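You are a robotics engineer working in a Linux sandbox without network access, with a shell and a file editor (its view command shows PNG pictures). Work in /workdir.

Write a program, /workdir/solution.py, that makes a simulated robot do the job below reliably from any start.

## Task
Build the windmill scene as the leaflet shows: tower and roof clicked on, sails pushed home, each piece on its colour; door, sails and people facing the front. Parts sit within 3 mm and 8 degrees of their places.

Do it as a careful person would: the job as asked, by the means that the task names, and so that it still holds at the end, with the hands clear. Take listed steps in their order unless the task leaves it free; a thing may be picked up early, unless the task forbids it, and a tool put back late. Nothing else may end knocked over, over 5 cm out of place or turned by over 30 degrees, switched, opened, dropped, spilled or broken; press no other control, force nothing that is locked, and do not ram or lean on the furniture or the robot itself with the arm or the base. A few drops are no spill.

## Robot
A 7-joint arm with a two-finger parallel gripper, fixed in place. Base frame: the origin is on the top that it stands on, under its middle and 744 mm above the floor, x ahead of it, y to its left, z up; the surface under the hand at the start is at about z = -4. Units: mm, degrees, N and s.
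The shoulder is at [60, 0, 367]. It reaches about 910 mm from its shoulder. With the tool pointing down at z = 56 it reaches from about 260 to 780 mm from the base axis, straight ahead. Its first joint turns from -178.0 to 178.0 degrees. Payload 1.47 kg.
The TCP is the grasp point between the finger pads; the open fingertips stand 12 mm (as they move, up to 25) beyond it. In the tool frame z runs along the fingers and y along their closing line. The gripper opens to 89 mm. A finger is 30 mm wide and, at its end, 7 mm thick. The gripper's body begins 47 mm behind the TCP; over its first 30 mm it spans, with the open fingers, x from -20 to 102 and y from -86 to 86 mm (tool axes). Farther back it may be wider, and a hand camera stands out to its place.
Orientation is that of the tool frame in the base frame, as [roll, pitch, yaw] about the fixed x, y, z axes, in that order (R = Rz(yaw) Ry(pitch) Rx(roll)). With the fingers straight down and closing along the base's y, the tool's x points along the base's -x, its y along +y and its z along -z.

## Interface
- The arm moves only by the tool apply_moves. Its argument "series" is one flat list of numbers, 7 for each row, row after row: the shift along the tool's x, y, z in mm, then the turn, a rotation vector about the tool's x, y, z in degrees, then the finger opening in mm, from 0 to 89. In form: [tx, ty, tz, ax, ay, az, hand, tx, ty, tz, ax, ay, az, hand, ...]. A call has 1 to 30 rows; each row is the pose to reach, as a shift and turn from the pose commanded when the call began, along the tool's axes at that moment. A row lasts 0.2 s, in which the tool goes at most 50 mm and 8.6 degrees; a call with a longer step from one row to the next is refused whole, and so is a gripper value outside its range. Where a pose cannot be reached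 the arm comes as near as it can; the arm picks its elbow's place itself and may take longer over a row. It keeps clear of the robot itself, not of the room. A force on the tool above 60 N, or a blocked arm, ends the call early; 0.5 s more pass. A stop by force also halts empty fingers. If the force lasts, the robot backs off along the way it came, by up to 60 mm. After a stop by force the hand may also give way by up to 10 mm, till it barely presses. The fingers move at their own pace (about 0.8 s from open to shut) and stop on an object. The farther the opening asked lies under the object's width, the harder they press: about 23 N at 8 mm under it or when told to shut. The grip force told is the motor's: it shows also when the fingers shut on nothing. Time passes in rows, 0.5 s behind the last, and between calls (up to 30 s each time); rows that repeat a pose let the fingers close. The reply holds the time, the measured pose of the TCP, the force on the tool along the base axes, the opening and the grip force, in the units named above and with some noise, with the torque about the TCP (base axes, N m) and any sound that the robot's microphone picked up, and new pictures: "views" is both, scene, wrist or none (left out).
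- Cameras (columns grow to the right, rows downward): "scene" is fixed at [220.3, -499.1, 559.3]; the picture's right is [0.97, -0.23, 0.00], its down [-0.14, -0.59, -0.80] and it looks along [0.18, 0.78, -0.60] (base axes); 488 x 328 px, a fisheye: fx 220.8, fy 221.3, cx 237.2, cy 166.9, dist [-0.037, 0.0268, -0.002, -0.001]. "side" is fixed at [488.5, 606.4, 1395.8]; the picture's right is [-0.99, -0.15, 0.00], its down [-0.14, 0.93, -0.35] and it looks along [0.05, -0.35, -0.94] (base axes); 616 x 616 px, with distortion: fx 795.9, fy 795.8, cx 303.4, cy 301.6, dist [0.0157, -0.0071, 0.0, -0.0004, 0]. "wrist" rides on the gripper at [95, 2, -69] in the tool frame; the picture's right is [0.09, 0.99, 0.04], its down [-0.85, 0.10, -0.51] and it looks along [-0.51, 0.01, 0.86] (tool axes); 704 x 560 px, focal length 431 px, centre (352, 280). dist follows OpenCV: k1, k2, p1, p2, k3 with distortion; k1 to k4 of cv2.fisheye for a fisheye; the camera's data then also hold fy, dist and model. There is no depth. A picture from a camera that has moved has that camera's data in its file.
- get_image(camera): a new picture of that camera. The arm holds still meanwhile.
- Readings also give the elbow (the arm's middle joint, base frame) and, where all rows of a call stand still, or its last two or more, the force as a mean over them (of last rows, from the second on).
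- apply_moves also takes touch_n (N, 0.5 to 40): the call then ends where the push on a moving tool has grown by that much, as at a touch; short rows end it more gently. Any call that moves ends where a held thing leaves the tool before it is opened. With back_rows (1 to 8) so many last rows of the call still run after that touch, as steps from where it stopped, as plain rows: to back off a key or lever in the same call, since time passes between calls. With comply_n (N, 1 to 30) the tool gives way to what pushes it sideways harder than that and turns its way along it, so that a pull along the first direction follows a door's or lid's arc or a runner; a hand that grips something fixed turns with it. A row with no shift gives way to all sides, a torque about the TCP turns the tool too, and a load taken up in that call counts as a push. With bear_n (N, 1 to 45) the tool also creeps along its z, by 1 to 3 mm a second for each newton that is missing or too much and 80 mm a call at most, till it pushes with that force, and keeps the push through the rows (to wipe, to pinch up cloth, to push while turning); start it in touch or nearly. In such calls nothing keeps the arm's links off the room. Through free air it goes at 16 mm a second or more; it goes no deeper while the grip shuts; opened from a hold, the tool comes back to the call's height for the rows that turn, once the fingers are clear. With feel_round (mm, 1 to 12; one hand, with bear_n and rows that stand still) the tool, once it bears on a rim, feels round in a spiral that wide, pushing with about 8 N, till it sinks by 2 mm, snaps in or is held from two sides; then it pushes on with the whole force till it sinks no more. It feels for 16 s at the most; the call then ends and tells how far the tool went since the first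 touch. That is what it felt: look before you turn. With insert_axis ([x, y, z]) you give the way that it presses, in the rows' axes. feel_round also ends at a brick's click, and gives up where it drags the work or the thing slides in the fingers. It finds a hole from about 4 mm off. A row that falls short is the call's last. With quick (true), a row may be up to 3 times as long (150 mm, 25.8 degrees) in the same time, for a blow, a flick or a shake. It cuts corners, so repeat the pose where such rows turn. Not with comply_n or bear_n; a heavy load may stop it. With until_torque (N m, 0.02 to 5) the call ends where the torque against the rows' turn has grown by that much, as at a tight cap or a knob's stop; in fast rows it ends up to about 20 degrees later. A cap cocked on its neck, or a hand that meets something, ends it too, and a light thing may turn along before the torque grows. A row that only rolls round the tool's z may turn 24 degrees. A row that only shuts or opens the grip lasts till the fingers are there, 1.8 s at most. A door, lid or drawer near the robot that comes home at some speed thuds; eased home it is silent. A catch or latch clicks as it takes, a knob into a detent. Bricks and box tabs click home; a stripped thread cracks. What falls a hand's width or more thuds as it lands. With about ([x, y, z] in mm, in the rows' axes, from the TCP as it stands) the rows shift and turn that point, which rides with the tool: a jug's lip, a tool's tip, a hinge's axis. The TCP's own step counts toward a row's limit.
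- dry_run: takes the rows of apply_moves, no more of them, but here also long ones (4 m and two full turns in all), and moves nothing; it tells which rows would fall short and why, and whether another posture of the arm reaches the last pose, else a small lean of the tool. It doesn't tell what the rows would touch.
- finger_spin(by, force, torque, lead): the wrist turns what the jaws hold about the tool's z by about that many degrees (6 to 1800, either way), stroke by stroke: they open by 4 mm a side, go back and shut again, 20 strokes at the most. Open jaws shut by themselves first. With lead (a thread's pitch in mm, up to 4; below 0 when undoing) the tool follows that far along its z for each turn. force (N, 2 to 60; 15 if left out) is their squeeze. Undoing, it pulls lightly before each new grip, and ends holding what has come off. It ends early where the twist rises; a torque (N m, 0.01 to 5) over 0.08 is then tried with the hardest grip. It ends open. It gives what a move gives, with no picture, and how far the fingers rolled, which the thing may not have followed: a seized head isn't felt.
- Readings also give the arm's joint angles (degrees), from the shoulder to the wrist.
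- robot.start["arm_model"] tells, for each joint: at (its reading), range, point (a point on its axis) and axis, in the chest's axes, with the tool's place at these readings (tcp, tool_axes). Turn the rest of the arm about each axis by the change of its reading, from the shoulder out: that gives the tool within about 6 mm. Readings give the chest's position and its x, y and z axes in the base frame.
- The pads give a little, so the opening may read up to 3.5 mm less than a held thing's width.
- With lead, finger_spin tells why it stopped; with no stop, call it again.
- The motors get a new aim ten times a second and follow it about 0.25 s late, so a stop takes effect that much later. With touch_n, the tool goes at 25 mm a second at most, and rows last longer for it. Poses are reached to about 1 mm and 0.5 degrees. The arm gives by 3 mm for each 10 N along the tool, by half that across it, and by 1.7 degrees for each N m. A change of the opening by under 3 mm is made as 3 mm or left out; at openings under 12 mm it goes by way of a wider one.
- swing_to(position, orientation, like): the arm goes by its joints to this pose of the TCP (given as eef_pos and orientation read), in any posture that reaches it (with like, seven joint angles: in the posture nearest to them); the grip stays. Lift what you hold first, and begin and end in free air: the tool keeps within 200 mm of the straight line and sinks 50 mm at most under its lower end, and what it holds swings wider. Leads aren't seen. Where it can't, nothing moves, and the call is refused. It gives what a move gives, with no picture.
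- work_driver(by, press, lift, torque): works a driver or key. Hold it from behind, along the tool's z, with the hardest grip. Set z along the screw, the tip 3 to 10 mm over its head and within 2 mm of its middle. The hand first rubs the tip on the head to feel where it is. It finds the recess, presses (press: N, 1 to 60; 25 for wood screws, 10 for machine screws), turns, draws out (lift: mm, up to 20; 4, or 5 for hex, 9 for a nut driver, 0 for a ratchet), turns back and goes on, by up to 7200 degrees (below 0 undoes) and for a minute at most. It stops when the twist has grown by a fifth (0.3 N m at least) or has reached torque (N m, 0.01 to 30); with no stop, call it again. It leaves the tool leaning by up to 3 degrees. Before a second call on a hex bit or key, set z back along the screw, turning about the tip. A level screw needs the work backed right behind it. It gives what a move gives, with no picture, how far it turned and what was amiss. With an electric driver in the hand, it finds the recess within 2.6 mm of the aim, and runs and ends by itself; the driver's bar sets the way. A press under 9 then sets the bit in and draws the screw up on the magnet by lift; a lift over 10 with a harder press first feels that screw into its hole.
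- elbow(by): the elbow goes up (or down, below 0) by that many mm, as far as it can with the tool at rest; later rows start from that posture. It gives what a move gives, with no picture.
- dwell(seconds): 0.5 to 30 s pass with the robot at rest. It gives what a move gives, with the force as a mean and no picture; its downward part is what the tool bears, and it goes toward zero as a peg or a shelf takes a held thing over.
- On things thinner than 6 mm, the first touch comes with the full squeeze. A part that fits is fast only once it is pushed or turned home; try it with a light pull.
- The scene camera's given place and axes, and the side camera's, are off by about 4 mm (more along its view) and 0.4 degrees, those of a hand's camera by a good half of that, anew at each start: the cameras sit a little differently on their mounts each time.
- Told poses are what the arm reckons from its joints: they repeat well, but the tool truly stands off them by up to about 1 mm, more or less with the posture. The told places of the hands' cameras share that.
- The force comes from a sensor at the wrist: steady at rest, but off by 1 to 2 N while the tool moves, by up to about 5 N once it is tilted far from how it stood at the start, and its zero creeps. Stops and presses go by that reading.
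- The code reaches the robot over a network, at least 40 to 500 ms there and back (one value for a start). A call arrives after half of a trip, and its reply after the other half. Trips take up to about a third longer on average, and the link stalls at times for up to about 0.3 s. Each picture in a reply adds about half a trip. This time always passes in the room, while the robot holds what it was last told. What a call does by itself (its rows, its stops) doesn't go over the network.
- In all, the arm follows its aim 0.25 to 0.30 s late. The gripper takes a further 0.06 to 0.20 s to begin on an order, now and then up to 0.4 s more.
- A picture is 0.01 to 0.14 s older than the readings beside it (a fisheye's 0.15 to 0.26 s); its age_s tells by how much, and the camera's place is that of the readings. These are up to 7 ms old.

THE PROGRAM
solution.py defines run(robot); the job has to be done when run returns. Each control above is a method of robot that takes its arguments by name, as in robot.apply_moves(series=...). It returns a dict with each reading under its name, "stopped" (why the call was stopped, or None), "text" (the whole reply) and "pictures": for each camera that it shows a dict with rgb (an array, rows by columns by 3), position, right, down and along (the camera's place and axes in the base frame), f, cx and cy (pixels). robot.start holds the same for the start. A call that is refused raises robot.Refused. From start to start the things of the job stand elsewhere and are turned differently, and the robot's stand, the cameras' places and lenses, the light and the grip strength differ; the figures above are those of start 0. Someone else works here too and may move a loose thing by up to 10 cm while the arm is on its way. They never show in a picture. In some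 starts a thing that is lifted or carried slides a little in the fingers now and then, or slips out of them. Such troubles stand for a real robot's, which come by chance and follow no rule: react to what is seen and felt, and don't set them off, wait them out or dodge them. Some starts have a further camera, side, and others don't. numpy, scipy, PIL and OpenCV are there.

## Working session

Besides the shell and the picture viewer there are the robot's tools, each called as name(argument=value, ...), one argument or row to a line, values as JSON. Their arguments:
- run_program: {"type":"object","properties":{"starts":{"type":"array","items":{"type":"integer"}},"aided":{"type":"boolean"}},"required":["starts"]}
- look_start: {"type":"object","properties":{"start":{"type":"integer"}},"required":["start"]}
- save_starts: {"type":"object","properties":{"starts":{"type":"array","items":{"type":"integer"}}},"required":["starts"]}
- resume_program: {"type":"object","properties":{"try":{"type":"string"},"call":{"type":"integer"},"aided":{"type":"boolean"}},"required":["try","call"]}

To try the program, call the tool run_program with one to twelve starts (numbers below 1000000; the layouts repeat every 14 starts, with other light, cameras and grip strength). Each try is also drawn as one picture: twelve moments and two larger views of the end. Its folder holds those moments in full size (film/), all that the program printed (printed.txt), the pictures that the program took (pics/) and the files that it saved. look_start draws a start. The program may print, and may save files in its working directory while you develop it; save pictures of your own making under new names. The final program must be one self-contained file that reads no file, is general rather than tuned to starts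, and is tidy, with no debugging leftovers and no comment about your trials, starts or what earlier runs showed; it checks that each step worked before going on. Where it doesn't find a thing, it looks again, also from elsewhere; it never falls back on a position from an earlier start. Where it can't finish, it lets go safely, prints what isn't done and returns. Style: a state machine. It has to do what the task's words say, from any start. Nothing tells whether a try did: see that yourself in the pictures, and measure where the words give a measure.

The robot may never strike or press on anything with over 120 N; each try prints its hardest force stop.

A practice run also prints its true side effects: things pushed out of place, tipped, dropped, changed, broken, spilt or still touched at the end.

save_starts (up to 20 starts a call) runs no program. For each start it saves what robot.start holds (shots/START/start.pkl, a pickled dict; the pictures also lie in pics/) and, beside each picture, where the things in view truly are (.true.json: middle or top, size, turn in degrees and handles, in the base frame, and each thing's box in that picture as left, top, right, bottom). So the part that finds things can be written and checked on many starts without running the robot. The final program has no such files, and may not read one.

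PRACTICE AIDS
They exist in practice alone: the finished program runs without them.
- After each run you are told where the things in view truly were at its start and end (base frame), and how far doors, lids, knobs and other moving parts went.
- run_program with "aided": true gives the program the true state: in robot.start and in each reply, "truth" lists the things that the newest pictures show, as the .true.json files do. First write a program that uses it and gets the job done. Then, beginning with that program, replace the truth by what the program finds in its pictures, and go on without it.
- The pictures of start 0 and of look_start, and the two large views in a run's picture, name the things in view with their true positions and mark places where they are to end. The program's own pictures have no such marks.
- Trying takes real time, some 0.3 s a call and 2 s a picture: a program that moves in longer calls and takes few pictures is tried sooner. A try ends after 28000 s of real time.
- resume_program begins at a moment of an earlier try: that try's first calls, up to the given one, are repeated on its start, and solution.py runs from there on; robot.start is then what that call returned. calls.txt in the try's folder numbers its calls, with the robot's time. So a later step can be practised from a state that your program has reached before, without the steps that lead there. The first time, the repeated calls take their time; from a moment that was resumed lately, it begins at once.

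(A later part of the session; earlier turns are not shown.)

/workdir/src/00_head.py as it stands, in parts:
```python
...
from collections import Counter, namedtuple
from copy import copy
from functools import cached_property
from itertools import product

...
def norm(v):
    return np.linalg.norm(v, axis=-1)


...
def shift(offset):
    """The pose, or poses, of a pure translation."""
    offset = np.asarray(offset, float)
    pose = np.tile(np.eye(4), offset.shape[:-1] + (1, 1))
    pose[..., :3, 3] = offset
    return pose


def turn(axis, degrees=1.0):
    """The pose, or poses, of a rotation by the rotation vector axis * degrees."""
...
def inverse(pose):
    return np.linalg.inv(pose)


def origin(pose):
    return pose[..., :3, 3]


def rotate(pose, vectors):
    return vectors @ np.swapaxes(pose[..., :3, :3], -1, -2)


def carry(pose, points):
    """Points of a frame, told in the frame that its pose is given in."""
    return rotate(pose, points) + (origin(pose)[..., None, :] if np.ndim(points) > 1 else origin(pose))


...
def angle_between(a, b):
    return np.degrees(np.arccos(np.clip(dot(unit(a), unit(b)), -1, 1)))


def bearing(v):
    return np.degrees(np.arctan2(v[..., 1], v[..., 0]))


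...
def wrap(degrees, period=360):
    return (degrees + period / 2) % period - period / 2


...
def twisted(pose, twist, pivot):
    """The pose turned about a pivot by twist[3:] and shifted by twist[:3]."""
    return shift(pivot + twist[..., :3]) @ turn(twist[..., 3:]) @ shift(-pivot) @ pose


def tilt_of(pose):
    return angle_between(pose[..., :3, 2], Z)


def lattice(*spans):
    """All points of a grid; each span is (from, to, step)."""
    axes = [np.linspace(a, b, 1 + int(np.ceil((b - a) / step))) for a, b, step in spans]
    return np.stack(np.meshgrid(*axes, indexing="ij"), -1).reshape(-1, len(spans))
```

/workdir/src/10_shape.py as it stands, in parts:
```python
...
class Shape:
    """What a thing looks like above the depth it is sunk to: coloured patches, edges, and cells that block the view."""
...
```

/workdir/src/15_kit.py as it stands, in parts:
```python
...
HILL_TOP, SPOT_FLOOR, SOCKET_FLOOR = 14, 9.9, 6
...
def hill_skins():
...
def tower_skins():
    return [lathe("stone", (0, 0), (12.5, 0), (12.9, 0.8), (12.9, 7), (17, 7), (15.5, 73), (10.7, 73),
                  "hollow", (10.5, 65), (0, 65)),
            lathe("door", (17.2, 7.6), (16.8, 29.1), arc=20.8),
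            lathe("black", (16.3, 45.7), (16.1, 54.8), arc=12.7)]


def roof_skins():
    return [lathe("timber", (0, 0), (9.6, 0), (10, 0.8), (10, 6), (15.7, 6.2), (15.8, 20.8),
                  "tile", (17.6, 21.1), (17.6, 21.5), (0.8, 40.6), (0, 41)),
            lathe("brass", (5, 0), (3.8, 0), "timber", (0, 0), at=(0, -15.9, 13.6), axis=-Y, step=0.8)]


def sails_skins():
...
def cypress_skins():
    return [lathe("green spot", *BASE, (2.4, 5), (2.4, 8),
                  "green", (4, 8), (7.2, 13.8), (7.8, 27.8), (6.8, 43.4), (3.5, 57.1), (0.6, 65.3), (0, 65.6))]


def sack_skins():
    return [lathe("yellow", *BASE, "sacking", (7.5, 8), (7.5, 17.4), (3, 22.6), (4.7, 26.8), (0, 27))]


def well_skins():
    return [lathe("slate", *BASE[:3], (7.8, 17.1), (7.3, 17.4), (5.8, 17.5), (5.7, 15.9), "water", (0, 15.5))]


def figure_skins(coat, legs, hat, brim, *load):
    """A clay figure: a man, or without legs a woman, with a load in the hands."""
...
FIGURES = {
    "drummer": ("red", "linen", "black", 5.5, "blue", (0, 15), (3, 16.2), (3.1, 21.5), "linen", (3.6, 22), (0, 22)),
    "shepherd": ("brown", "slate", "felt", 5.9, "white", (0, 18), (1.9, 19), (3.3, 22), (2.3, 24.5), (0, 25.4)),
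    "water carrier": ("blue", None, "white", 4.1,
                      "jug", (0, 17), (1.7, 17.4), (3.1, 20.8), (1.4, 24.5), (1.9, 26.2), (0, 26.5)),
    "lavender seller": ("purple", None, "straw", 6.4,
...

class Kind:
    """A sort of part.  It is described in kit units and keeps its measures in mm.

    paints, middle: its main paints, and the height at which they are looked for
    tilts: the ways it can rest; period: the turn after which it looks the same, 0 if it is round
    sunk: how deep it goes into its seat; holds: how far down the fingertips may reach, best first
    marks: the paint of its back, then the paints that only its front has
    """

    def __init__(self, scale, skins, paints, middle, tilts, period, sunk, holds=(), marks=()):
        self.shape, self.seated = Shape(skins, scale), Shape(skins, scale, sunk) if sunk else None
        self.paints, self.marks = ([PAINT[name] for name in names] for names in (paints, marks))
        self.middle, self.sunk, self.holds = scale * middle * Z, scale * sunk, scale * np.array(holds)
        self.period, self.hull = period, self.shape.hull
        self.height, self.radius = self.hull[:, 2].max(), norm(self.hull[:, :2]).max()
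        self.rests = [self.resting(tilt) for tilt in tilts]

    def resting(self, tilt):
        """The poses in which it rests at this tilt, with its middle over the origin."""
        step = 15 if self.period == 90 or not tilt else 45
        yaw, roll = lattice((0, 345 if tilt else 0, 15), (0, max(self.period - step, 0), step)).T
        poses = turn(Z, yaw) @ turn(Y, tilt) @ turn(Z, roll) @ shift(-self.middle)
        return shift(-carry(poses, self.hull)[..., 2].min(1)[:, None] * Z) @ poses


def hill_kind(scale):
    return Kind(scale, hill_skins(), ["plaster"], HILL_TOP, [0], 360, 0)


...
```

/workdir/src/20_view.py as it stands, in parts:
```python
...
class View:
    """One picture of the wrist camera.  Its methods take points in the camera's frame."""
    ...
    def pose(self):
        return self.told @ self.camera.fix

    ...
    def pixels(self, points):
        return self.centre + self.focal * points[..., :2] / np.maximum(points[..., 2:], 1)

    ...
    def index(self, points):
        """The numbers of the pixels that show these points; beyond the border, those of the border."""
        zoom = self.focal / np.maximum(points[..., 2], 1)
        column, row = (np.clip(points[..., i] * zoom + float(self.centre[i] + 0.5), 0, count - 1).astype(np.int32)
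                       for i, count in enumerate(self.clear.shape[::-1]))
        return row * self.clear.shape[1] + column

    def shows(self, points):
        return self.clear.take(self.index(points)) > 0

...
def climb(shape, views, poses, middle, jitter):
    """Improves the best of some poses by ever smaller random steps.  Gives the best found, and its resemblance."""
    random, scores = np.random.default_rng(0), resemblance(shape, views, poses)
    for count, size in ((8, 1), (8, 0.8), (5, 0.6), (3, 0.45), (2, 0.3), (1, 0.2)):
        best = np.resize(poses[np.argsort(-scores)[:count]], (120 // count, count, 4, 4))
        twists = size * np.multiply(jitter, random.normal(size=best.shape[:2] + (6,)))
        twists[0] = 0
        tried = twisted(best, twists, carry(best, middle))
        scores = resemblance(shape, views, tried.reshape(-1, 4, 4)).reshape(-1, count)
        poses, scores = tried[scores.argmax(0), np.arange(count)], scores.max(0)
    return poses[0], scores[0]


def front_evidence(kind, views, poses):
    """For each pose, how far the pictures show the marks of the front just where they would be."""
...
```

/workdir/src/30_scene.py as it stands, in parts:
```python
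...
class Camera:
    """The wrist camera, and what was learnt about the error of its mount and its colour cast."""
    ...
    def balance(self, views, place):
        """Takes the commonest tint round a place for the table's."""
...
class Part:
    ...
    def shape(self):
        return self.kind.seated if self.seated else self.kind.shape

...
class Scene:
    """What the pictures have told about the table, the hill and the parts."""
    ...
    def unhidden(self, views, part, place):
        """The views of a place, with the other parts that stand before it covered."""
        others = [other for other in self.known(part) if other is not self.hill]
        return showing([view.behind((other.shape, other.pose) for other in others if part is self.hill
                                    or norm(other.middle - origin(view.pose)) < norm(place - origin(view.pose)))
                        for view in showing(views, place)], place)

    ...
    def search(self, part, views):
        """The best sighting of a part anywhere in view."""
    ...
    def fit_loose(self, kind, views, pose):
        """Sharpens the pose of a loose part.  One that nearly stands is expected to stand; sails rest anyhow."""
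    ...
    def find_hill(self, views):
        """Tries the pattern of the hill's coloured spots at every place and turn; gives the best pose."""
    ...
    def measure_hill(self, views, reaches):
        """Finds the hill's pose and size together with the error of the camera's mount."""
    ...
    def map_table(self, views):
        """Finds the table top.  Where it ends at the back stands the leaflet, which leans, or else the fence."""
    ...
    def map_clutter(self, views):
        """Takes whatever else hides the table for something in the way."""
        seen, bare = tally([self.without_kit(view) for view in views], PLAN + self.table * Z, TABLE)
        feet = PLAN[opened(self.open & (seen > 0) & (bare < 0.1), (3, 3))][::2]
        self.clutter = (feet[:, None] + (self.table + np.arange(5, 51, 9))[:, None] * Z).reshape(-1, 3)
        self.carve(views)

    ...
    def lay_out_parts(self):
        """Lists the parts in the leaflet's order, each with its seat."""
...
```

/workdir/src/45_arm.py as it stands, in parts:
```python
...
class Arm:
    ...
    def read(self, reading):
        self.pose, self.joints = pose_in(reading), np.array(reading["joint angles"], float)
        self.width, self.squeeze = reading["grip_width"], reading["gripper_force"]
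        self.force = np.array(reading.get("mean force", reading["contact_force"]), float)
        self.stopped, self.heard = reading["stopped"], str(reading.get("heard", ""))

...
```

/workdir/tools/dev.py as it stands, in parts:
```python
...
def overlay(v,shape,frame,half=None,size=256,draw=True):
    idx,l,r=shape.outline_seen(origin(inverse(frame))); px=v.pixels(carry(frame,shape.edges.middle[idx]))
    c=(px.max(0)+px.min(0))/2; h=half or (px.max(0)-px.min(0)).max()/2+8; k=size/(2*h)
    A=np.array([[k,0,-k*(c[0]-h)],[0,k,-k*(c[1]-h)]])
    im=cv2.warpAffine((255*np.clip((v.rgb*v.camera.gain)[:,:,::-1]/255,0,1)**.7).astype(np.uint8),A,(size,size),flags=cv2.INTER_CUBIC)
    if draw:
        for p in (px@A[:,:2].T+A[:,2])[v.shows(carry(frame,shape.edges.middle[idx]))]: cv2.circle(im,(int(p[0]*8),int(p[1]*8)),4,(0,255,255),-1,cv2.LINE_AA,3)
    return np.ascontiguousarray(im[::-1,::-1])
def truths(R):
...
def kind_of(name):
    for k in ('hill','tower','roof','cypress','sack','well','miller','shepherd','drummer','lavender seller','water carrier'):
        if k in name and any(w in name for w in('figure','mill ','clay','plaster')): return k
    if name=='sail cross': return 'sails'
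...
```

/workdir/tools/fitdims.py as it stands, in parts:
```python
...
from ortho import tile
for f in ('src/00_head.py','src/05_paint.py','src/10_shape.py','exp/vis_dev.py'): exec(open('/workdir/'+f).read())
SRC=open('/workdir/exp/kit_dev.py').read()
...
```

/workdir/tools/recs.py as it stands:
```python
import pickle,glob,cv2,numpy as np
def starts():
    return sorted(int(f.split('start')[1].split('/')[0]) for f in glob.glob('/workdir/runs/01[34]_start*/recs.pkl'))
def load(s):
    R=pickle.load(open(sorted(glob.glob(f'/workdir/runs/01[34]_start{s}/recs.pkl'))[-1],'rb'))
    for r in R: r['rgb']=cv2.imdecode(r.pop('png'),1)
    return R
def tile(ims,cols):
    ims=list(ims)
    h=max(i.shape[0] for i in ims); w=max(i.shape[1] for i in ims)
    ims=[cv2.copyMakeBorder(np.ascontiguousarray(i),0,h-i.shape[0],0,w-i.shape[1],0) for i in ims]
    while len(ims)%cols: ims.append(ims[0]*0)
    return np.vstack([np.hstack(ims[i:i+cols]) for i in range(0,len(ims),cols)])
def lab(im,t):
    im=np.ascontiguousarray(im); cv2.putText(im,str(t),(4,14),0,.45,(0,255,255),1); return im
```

View /workdir/tmp/a.png

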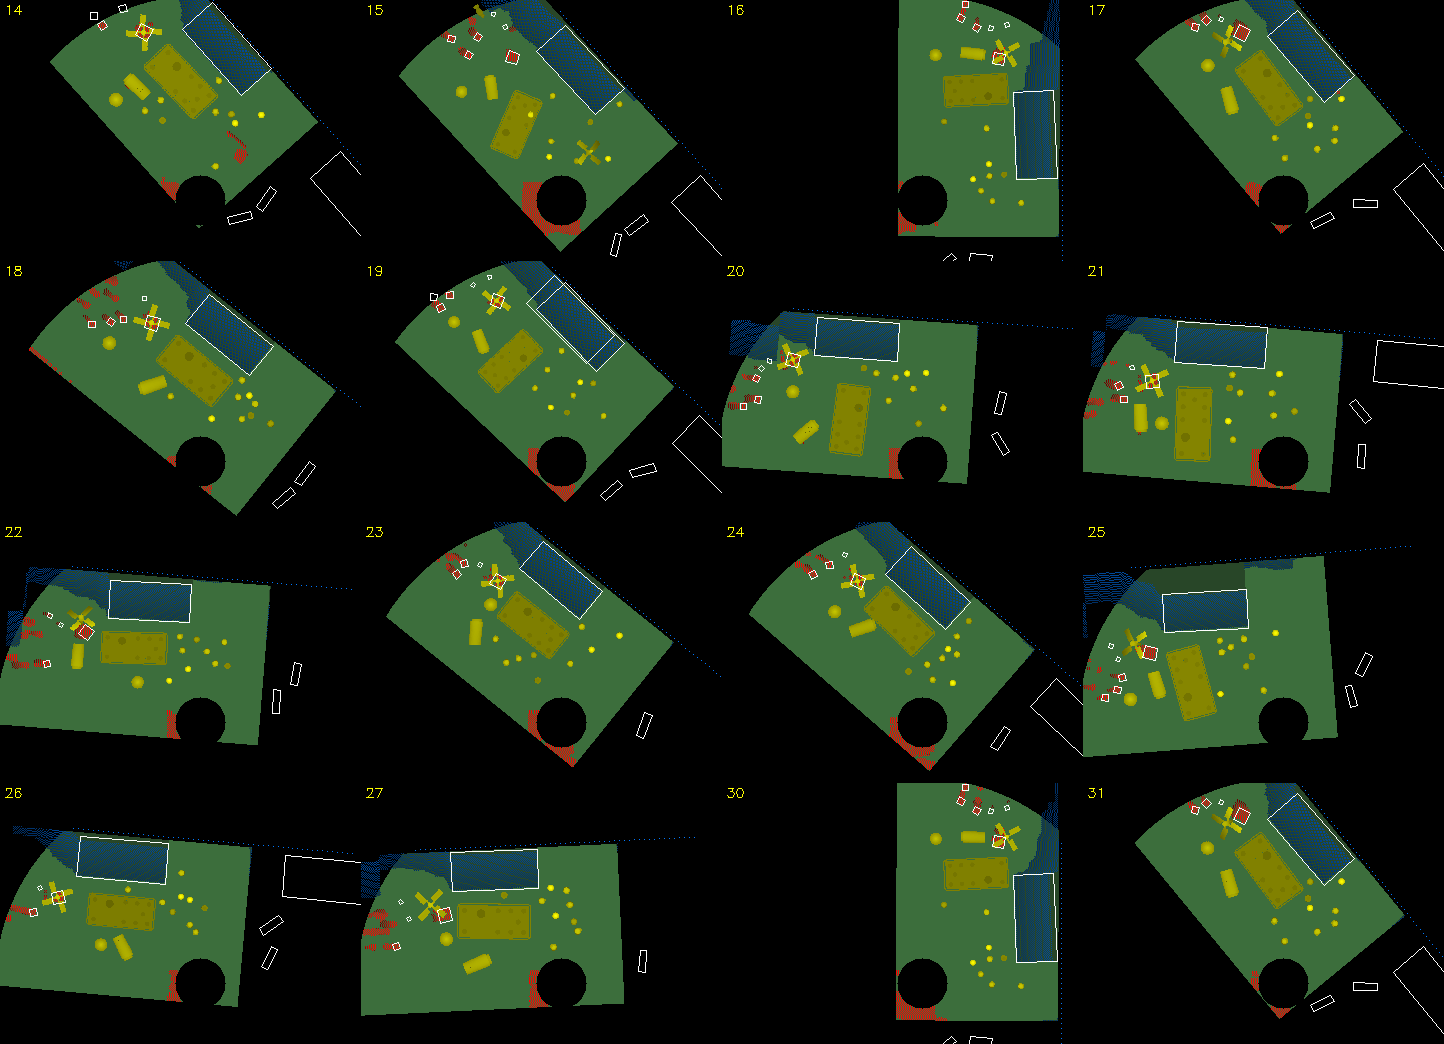

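```bash
cd /workdir/tools; cat > t6.py <<'E'
from dev import *
F=pickle.load(open('/workdir/tmp/truefit.pkl','rb')); out=[]
for s in (list(map(int,sys.argv[1:])) or starts()):
    R=load(s); st=pickle.load(open(f'/workdir/shots/{s}/start.pkl','rb')); cam=Camera(st); T=truths(R)
    V=[View(cam,r,r['w']) for r in R if r['tag']=='survey']; cam.balance(V,np.array(st['eef_pos']))
    S=Scene(cam); S.hill.pose=S.find_hill(V); S.measure_hill(V,[16,8,4,2])
    S.measure_hill([View(cam,r,r['w']) for r in R if r['tag']=='hill'],[10,5,3,2]); S.map_table(V); S.lay_out_parts()
    for p in S.parts:
        p.pose,sc=S.search(p,V)
        if sc<.4: p.pose=None
    S.map_clutter(V)
    pickle.dump(dict(fix=cam.fix,gain=cam.gain,scale=S.scale,table=S.table,hill=S.hill.pose,zone=S.zone,open=S.open,walls=S.walls,clutter=S.clutter,poses=[p.pose for p in S.parts]),open(f'/workdir/tmp/scene{s}.pkl','wb'))
E
cat >> dev.py <<'E'
def scene(s):
    st=pickle.load(open(f'/workdir/shots/{s}/start.pkl','rb')); cam=Camera(st); d=pickle.load(open(f'/workdir/tmp/scene{s}.pkl','rb'))
    cam.fix,cam.gain=d['fix'],d['gain']; S=Scene(cam)
    for k in ('scale','table','zone','open','walls','clutter'): setattr(S,k,d[k])
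    S.hill.pose=d['hill']; S.hill.kind=hill_kind(S.scale); S.lay_out_parts()
    for p,q in zip(S.parts,d['poses']): p.pose=q
    return st,S
def truth_of(p,T):
    return min([t for t in T if kind_of(t['name'])==p.name.replace('left ','').replace('right ','')],key=lambda t:norm((p.middle-t['centre'])[:2]))
E
(python t6.py 14 15 16 17 18 19 20 21 & python t6.py 22 23 24 25 26 27 30 31; wait)
cat > t7.py <<'E'
from dev import *
rows=[]
for s in (list(map(int,sys.argv[1:])) or starts()):
    R=load(s); T=truths(R); st,S=scene(s)
    for p in S.parts:
        if not p.kind.marks or p.pose is None or p.name=='tower': continue
        t=truth_of(p,T); V=S.unhidden([View(S.camera,r,r['w']) for r in R if r['tag']==t['name']],p,p.middle)
        if not V: continue
        p.pose,q=S.fit_loose(p.kind,V,p.pose); t0=time.time()
        P=p.pose@turn(Z,np.arange(0,360,10)); E=front_evidence(p.kind,V,P); dt=time.time()-t0
        for j,v in enumerate(V):
            i=E[:,j].argmax(); eye=origin(v.pose)-p.middle
            off=wrap(bearing(eye)-t['yaw']+90); err=wrap(bearing(P[i,:3,0])-t['yaw'])
            P2,q2=S.fit_loose(p.kind,V,P[i])
            rows.append((p.name,s,off,90-angle_between(eye,Z),E[i,j],err,wrap(bearing(P2[:3,0])-t['yaw']),q2))
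pickle.dump(rows,open('/workdir/tmp/rows.pkl','wb')); print(dt)
for n in sorted(set(r[0] for r in rows)):
    print(n); print('  '+' '.join('%d:%.2f/%d/%d'%(abs(r[2]),r[4],r[5],r[6]) for r in sorted([r for r in rows if r[0]==n],key=lambda r:abs(r[2]))))
E
python t7.py
```

```text
0.011658191680908203
drummer
  12:0.05/1/1 15:0.04/0/0 20:0.08/0/0 27:0.07/0/0 42:0.03/8/0 46:0.01/-10/-2 53:0.01/9/0 57:0.07/-1/-1 61:0.05/-3/0 62:0.05/-10/-2 63:0.05/-10/0 68:0.03/9/0 73:0.02/9/0 78:0.02/9/1 80:0.02/9/0 82:0.04/-10/0 87:0.00/-3/0 93:0.01/0/0 101:0.02/1/1 133:0.00/21/1 136:0.00/-68/-69 147:0.00/10/0 160:0.00/-1/0 166:0.00/0/0 169:0.00/0/0 172:0.00/0/0 172:0.00/0/0 176:0.00/0/0 178:0.00/-1/-1
lavender seller
  8:0.13/0/0 20:0.14/0/0 23:0.00/0/1 26:0.09/1/1 34:0.10/1/1 35:0.12/0/0 36:0.08/5/0 36:0.09/0/0 43:0.06/0/0 67:0.08/0/0 89:0.03/0/0 103:0.02/1/0 104:0.00/0/0 118:0.00/0/0 121:0.00/-9/-1 125:0.00/9/0 125:0.00/15/0 126:0.00/9/0 128:0.00/0/0 131:0.00/10/1 133:0.00/0/0 137:0.00/0/0 143:0.00/0/1 148:0.00/40/41 150:0.00/0/0 154:0.00/1/1 161:0.00/0/0 165:0.00/1/0 176:0.00/1/1
miller
  5:0.12/0/0 6:0.08/0/0 15:0.00/164/164 16:0.02/-1/-1 16:0.08/0/0 16:0.09/0/0 18:0.05/0/0 57:0.09/0/0 58:0.08/0/0 78:0.05/0/1 81:0.00/69/68 85:0.04/10/3 87:0.07/0/0 89:0.06/11/2 94:0.03/-9/0 97:0.02/1/1 105:0.03/4/1 106:0.01/0/0 106:0.00/40/39 110:0.02/0/0 113:0.00/29/27 125:0.00/-10/-1 134:0.00/18/9 138:0.00/9/0 140:0.00/1/1 147:0.00/0/0 148:0.00/0/0 168:0.00/0/1 172:0.00/0/0 175:0.00/-29/-23 177:0.00/0/0 179:0.00/1/1
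roof
  3:0.24/0/0 5:0.00/-176/-176 5:0.25/-2/0 32:0.14/-4/0 34:0.18/0/0 37:0.27/0/0 58:0.00/-176/-176 59:0.00/7/2 60:0.00/-174/-174 78:0.00/-136/-136 82:0.00/126/127 84:0.00/-15/-12 90:0.00/158/160 92:0.00/-147/-146 99:0.00/25/25 112:0.00/-62/-63 113:0.00/-155/-155 121:0.00/-49/-43 123:0.00/179/179 124:0.00/90/90 125:0.00/-75/-75 128:0.00/-86/-84 140:0.00/25/25 149:0.00/-99/-99 149:0.00/108/108 150:0.00/-154/-154 154:0.00/-84/-84 155:0.00/-25/-26 157:0.00/-133/-132 158:0.00/-149/-149 176:0.00/-107/-102 179:0.00/-52/-52
shepherd
  4:0.08/0/0 6:0.09/0/0 8:0.05/-10/-1 15:0.02/0/0 16:0.07/-4/-1 20:0.08/0/0 25:0.04/0/0 30:0.08/0/0 36:0.07/-9/0 41:0.03/0/0 47:0.03/-20/-1 52:0.07/-9/0 80:0.03/9/0 81:0.01/18/0 82:0.05/10/1 82:0.04/0/0 88:0.05/0/0 93:0.03/-10/0 99:0.03/0/1 99:0.04/-9/0 103:0.04/1/1 103:0.02/-4/-1 106:0.01/10/2 122:0.02/9/0 130:0.02/10/2 135:0.01/-8/0 137:0.00/-9/0 144:0.01/10/0 146:0.00/-20/-3 165:0.00/0/0 169:0.00/20/7 171:0.00/-1/-1
water carrier
  0:0.17/0/0 0:0.13/0/0 3:0.12/0/0 6:0.13/1/1 12:0.17/0/1 12:0.19/0/0 17:0.17/-1/0 32:0.18/0/0 46:0.07/0/0 47:0.09/0/0 56:0.12/0/0 69:0.05/2/-1 70:0.04/10/0 70:0.05/0/-1 72:0.09/-1/0 72:0.07/-2/-2 76:0.03/-19/-9 83:0.04/-8/1 89:0.04/-9/0 103:0.02/-1/-1 107:0.02/-10/0 115:0.00/29/25 119:0.01/0/0 121:0.00/-99/-99 129:0.00/17/15 139:0.00/-82/-81 146:0.00/0/0 159:0.00/52/55 161:0.00/0/-1 165:0.00/-2/-2 166:0.00/-1/-1 166:0.00/0/0
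```

```bash
cd /workdir/tools; cat > t8.py <<'E'
from dev import *
rows=pickle.load(open('/workdir/tmp/rows.pkl','rb')); ims=[]
for n,s,off,el,e,err,err2,q in rows:
    if abs(off)<62 and e<0.028:
        R=load(s); T=truths(R); st,S=scene(s); p=[p for p in S.parts if p.name==n][0]; t=truth_of(p,T)
        V=S.unhidden([View(S.camera,r,r['w']) for r in R if r['tag']==t['name']],p,p.middle)
        p.pose=shift(origin(p.pose))@turn(Z,t['yaw']); p.pose,q=S.fit_loose(p.kind,V,p.pose)
        for v in V:
            if abs(wrap(bearing(origin(v.pose)-p.middle)-t['yaw']+90)-off)<1.5:
                ims.append(lab(overlay(v,p.kind.shape,inverse(v.pose)@p.pose,draw=False),'%s %d off%d el%d e%.2f'%(n[:4],s,off,el,e)))
cv2.imwrite('/workdir/tmp/a.png',tile(ims,5))
E
python t8.py
```

```text
(no output)
```

View /workdir/tmp/a.png

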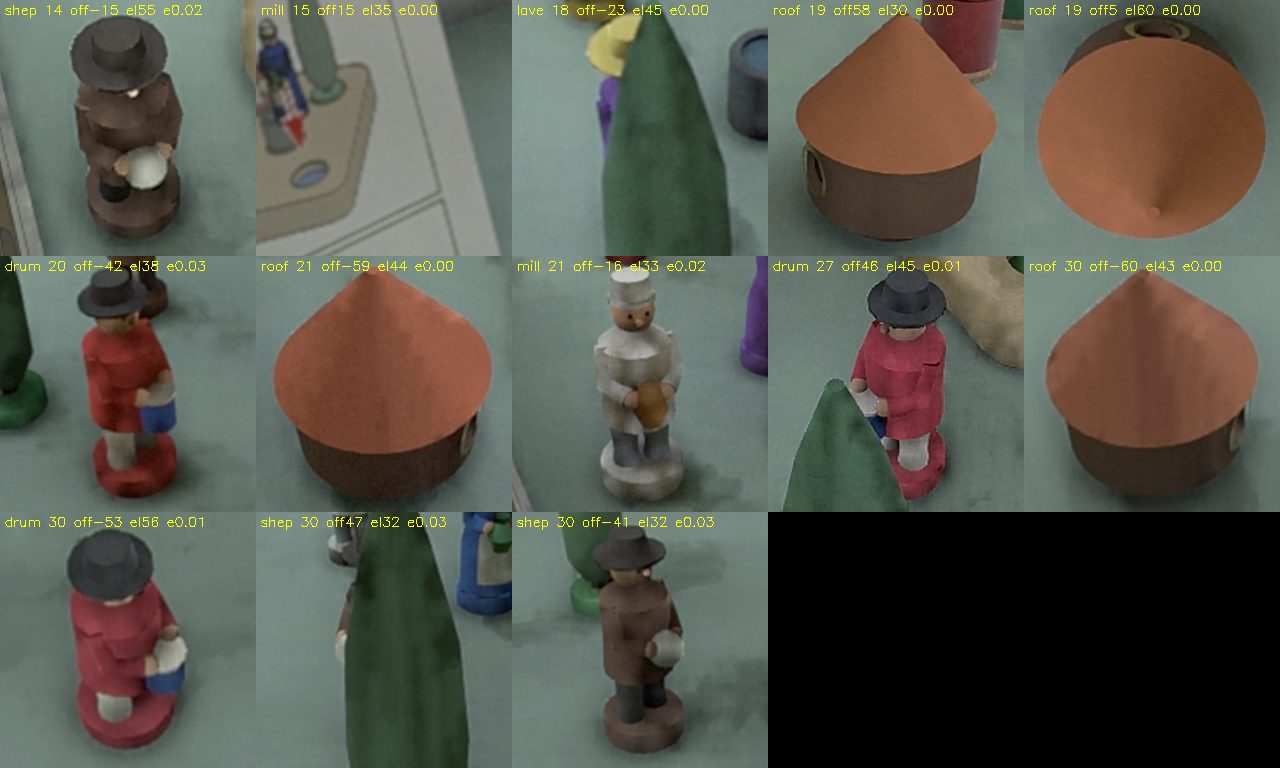

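```bash
cd /workdir/tools; cat > t9.py <<'E'
from dev import *
ims=[]
for s in (16,18,21,22,26,27):
    R=load(s); T=truths(R); st,S=scene(s)
    t=min([t for t in T if 'leaflet' in t['name']],key=lambda t:norm(t['centre']-origin(S.hill.pose)))
    sz=np.array(t['size']); v,u=np.meshgrid(np.linspace(1,0,460),np.linspace(-.5,.5,640),indexing='ij')
    P=carry(shift(t['centre'])@turn(Z,t['yaw']),np.stack([u*sz[0],(v*.8-.5)*sz[1],(v-.5)*sz[2]],-1))
    V=[View(S.camera,r,r['w']) for r in R]
    v=max(V,key=lambda v:v.shows(carry(inverse(v.pose),P[::10,::10])).mean()**3/norm(origin(v.pose)-t['centre']))
    ims.append(lab((255*(cv2.remap(v.rgb,np.float32(v.pixels(carry(inverse(v.pose),P))),None,cv2.INTER_CUBIC)[:,:,::-1]/255)**.6).astype(np.uint8),s))
cv2.imwrite('/workdir/tmp/a.png',tile(ims,3))
E
python t9.py
```

```text
(no output)
```

View /workdir/tmp/a.png

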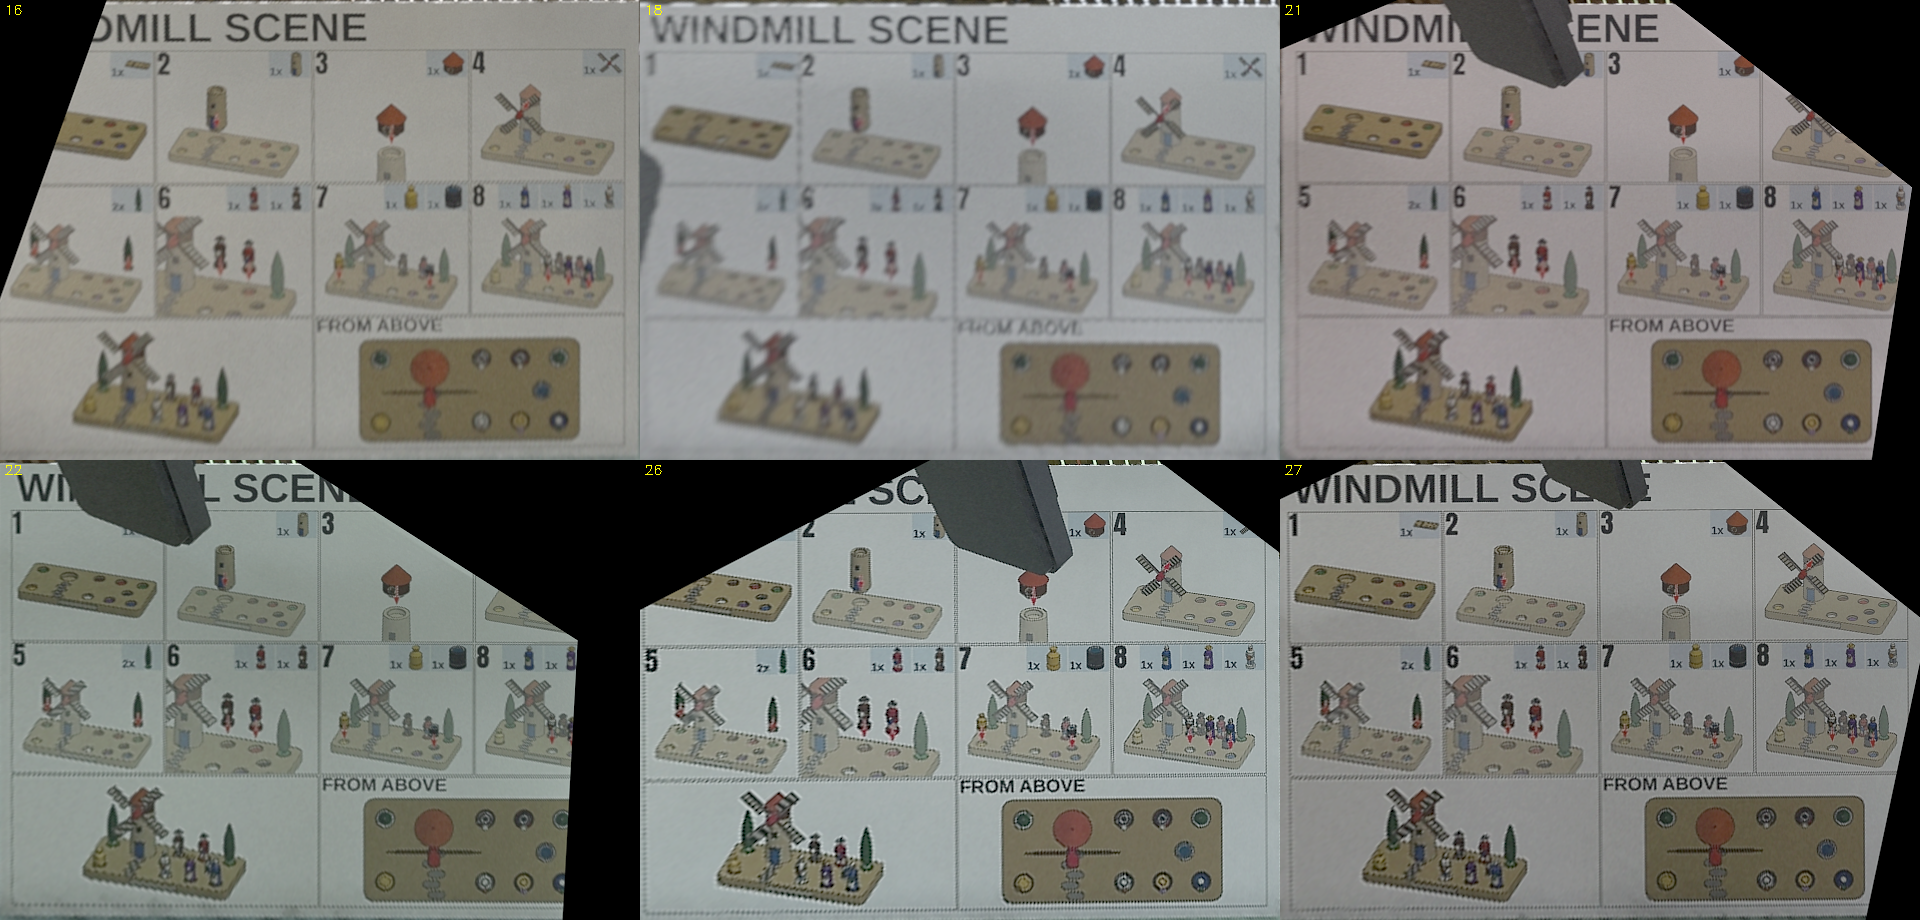

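```bash
cd /workdir; cp -r src tmp/src_ctx3; python - <<'E'
def sub(p,*pairs):
    s=open(p).read()
    for a,b in pairs:
        assert s.count(a)==1,(p,a,s.count(a))
        s=s.replace(a,b)
    open(p,'w').write(s)
open('tools/ed.py','w').write('''def sub(p,*pairs):
    p='/workdir/'+p; s=open(p).read()
    for a,b in pairs:
        assert s.count(a)==1,(p,a,s.count(a))
        s=s.replace(a,b)
    open(p,'w').write(s)
def cut(p,a,b,new):
    p='/workdir/'+p; s=open(p).read(); assert s.count(a)==1,(a,s.count(a)); i=s.index(a); j=s.index(b,i+1) if b else len(s)
    open(p,'w').write(s[:i]+new+s[j:])
''')
import sys; sys.path.insert(0,'tools')
from ed import *
sub('src/00_head.py',('''    """The pose turned about a pivot by twist[3:] and shifted by twist[:3]."""
    return shift(pivot + twist[..., :3]) @ turn(twist[..., 3:]) @ shift(-pivot) @ pose
''','''    """The pose turned by twist[3:] and shifted by twist[:3], both in the frame of the pivot."""
    return pivot @ shift(twist[..., :3]) @ turn(twist[..., 3:]) @ inverse(pivot) @ pose
'''),('''def tilt_of(pose):
    return angle_between(pose[..., :3, 2], Z)
''','''def tilt_of(pose):
    return angle_between(rotate(pose, Z), Z)


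def yaw_of(pose):
    return bearing(rotate(pose, X))


def upright(pose):
    return shift(origin(pose)) @ turn(Z, yaw_of(pose))
'''),("from copy import copy\n","from copy import copy\nfrom enum import Enum, auto\n"))
sub('src/20_view.py',("twisted(best, twists, carry(best, middle))","twisted(best, twists, shift(carry(best, middle)))"))
cut('src/15_kit.py','class Kind:',None,'''SPIN_STEP = ROUND = 15
SPINS = np.arange(0, 360, SPIN_STEP)


class Kind:
    """A sort of part.  It is described in kit units and keeps its measures in mm.

    paints, middle: its main paints, and the height at which they are looked for
    tilts: the ways it can rest
    period: the turn about its axis after which it looks the same
    sunk: how deep it goes into its seat
    width: how thick it is between the fingers
    holds: how far down the fingertips may reach, and how far they may then be turned from its sides; best first
    marks: the paint of its back, then the paints that only its front has
    press: for a part that has to be pressed home, the height at which the fingertips bear on it, and their opening
    """

    def __init__(self, scale, skins, paints, middle, tilts=(0,), period=360, sunk=0, width=0, holds=(), marks=(),
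                 press=()):
        self.shape, self.seated = Shape(skins, scale), Shape(skins, scale, sunk) if sunk else None
        self.paints, self.marks = ([PAINT[name] for name in names] for names in (paints, marks))
        self.middle, self.sunk, self.width = scale * middle * Z, scale * sunk, scale * width
        self.holds = [(scale * height, leeway) for height, leeway in holds]
        self.press = [scale * length for length in press]
        self.period, self.hull = period, self.shape.hull
        self.height, self.radius = self.hull[:, 2].max(), norm(self.hull[:, :2]).max()
        self.rests = [self.resting(tilt) for tilt in tilts]

    def resting(self, tilt):
        """The poses in which it rests at this tilt, with its middle over the origin."""
        step = 15 if self.period == 90 or not tilt else 45
        yaw, roll = lattice((0, 345 if tilt else 0, 15), (0, max(self.period - step, 0), step)).T
        poses = turn(Z, yaw) @ turn(Y, tilt) @ turn(Z, roll) @ shift(-self.middle)
        return shift(-carry(poses, self.hull)[..., 2].min(1)[:, None] * Z) @ poses

    @cached_property
    def boxes(self):
        """Boxes round its slices."""
        slices = np.round(self.hull[:, 2] / 12)
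        return [(*np.ravel([piece.min(0), piece.max(0)], "F"), 1)
                for piece in (self.hull[slices == level] for level in np.unique(slices))]


def hill_kind(scale):
    return Kind(scale, hill_skins(), ["plaster"], HILL_TOP)


def part_kinds(scale):
    small = {"sunk": HILL_TOP - SPOT_FLOOR, "width": 15.6}
    cypress = Kind(scale, cypress_skins(), ["green"], 30, [0, 90], ROUND, holds=[(22, 90), (28, 90)], **small)
    kinds = {
        "tower": Kind(scale, tower_skins(), ["stone"], 38, [0, 91], sunk=6.9, width=33, holds=[(38, 90), (48, 90)],
                      marks=["stone", "door", "black"], press=(73, 22)),
        "roof": Kind(scale, roof_skins(), ["tile"], 25, [0, 46, 83, 131], sunk=6, width=35, holds=[(11, 90), (16, 90)],
                     marks=["timber", "brass"], press=(35, 11.5)),
        "sails": Kind(scale, sails_skins(), ["knob"], 35, [0, 36, 160], 90, sunk=22, width=11.4,
                      holds=[(32, 90), (34, 90)]),
        "left cypress": cypress, "right cypress": cypress,
        "sack": Kind(scale, sack_skins(), ["sacking"], 13, [0, 92], ROUND, holds=[(9, 90), (13, 90)], **small),
        "well": Kind(scale, well_skins(), ["slate", "water"], 9, [0, 90], ROUND, holds=[(9, 90), (12, 90)], **small),
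    }
    for name, looks in FIGURES.items():
        coat, legs, _, _, load = looks[:5]
        kinds[name] = Kind(scale, figure_skins(*looks), [coat], 22, [0, 93], holds=[(20, 15), (27, 90)],
                           marks=[coat, load] if legs else [coat, load, "linen"], **small)
    return kinds
''')
E
cat exp/e3.py; ls runs; grep -n "grip_width\|TRUTH" runs/00[78]*/log.txt | head -60
```

```text
import sys
def tip(w): return 11.5+np.sqrt(55**2-(35.5-(88.8-w)/2)**2)-42
def run(robot):
    sys.stdout=open('log.txt','w',buffering=1)
    A=Arm(robot); s=1.733; tz=-8.3
    def truth(n):
        d=A.pic(n); t=[t for t in d['truth'] if n in t['name']]
        print('   TRUTH',[(x['centre'],x['yaw'],x['tilt']) for x in t]); return t[0] if t else None
    def hop(p,R,g=None,h=230):
        if A.p[2]<h-10: A.go([*A.p[:2],h])
        A.swing([p[0],p[1],max(p[2],h)],R)
        A.go(A.p,g=g,hold=3)
        A.go(p)
    # grip tests on the lavender seller
    c=np.array([294.6,-43.8]); yaw=-81
    for rel,zt in [(90,20),(60,20),(45,20),(20,20),(0,20),(45,28),(0,28),(90,28),(45,35),(45,40),(0,1)]:
        R=toolR(yaw+rel+180,0)
        if A.p[2]>200: hop([*c,130],R,45)
        A.go([*c,tz+44*s+24],R); A.go([*c,tz+zt*s+24],R,hold=1)
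        print('GRIP rel',rel,'ztip',zt); A.go(A.p,g=0,hold=3); A.go(A.p,g=45,hold=3); truth('purple la')
    A.go([*c,tz+20*s+24],toolR(yaw+270,0)); A.go(A.p,g=0,hold=3); A.go(A.p+[0,0,60],hold=2); truth('purple la')
    Hc=np.array([486.3,141.6]); a=np.radians(-128.9); Hx=np.array([np.cos(a),np.sin(a)]); Hy=np.array([-Hx[1],Hx[0]])
    spot=Hc+s*(45.7*Hx-29.3*Hy)
    for off in (1.5,2.5,4):
        p=np.r_[spot+[off,0],tz+34*s+24+6]
        if off==1.5: hop(p,toolR(-128.9+270,0))
        A.go(p,hold=1); print('PLACE off',off)
        A.go(p-[0,0,16],step=1,touch_n=3); print(robot.dwell(seconds=.5)['contact_force'],A.mp[2]-(tz+30*s+24)); truth('purple la')
        if off>2:
            A.go(A.p,hold=4,bear_n=8,feel_round=5); print(A.mp-np.r_[spot,tz+30*s+24]); truth('purple la'); A.p=A.mp; A.R=A.mR
        A.go(A.p+[0,0,15],hold=2)
    p=np.r_[spot,tz+34*s+24+6]; A.go(p,hold=1); A.go(p-[0,0,16],step=1,touch_n=3); A.go(A.p,g=45,hold=3); A.go(A.p+[0,0,60]); truth('purple la')
    A.save()
002_start1
004_start9
005_start9
006_start0
006_start9
007_start9
008_start9
009_start9
010_start9
011_start9
012_start9
013_start14
013_start15
013_start16
013_start17
014_start18
014_start19
014_start20
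014_start21
014_start22
014_start23
014_start24
014_start25
014_start26
014_start27
014_start30
014_start31
runs/007_start9/log.txt:10:   TRUTH [([293.0, -44.0, 28.0], -81.0, 0)]
runs/007_start9/log.txt:16:   TRUTH [([291.0, -43.0, 28.0], -90.0, 0)]
runs/007_start9/log.txt:22:   TRUTH [([292.0, -42.0, 28.0], -92.0, 0)]
runs/007_start9/log.txt:28:   TRUTH [([295.0, -41.0, 28.0], -93.0, 0)]
runs/007_start9/log.txt:34:   TRUTH [([296.0, -41.0, 28.0], -93.0, 0)]
runs/007_start9/log.txt:40:   TRUTH [([293.0, -44.0, 28.0], -92.0, 0)]
runs/007_start9/log.txt:46:   TRUTH [([293.0, -44.0, 28.0], -93.0, 0)]
runs/007_start9/log.txt:52:   TRUTH [([293.0, -44.0, 28.0], -93.0, 0)]
runs/007_start9/log.txt:58:   TRUTH [([293.0, -44.0, 28.0], -93.0, 0)]
runs/007_start9/log.txt:64:   TRUTH [([316.0, -25.0, 28.0], -91.0, 0)]
runs/007_start9/log.txt:70:   TRUTH [([303.0, -33.0, 28.0], -103.0, 0)]
runs/007_start9/log.txt:74:   TRUTH [([274.0, -30.0, 28.0], -36.0, 0)]
runs/007_start9/log.txt:83:   TRUTH [([274.0, -30.0, 28.0], -36.0, 0)]
runs/007_start9/log.txt:89:   TRUTH [([274.0, -30.0, 28.0], -36.0, 0)]
runs/007_start9/log.txt:92:   TRUTH [([274.0, -30.0, 28.0], -36.0, 0)]
runs/007_start9/log.txt:98:   TRUTH [([274.0, -30.0, 28.0], -36.0, 0)]
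runs/007_start9/log.txt:101:   TRUTH [([274.0, -30.0, 28.0], -36.0, 0)]
runs/007_start9/log.txt:107:   TRUTH [([274.0, -30.0, 28.0], -36.0, 0)]
runs/008_start9/log.txt:1:   TRUTH [('mill tower', [453.0, 429.0, 20.0], 175.0, 91, [-11.0, 51.0])]
```

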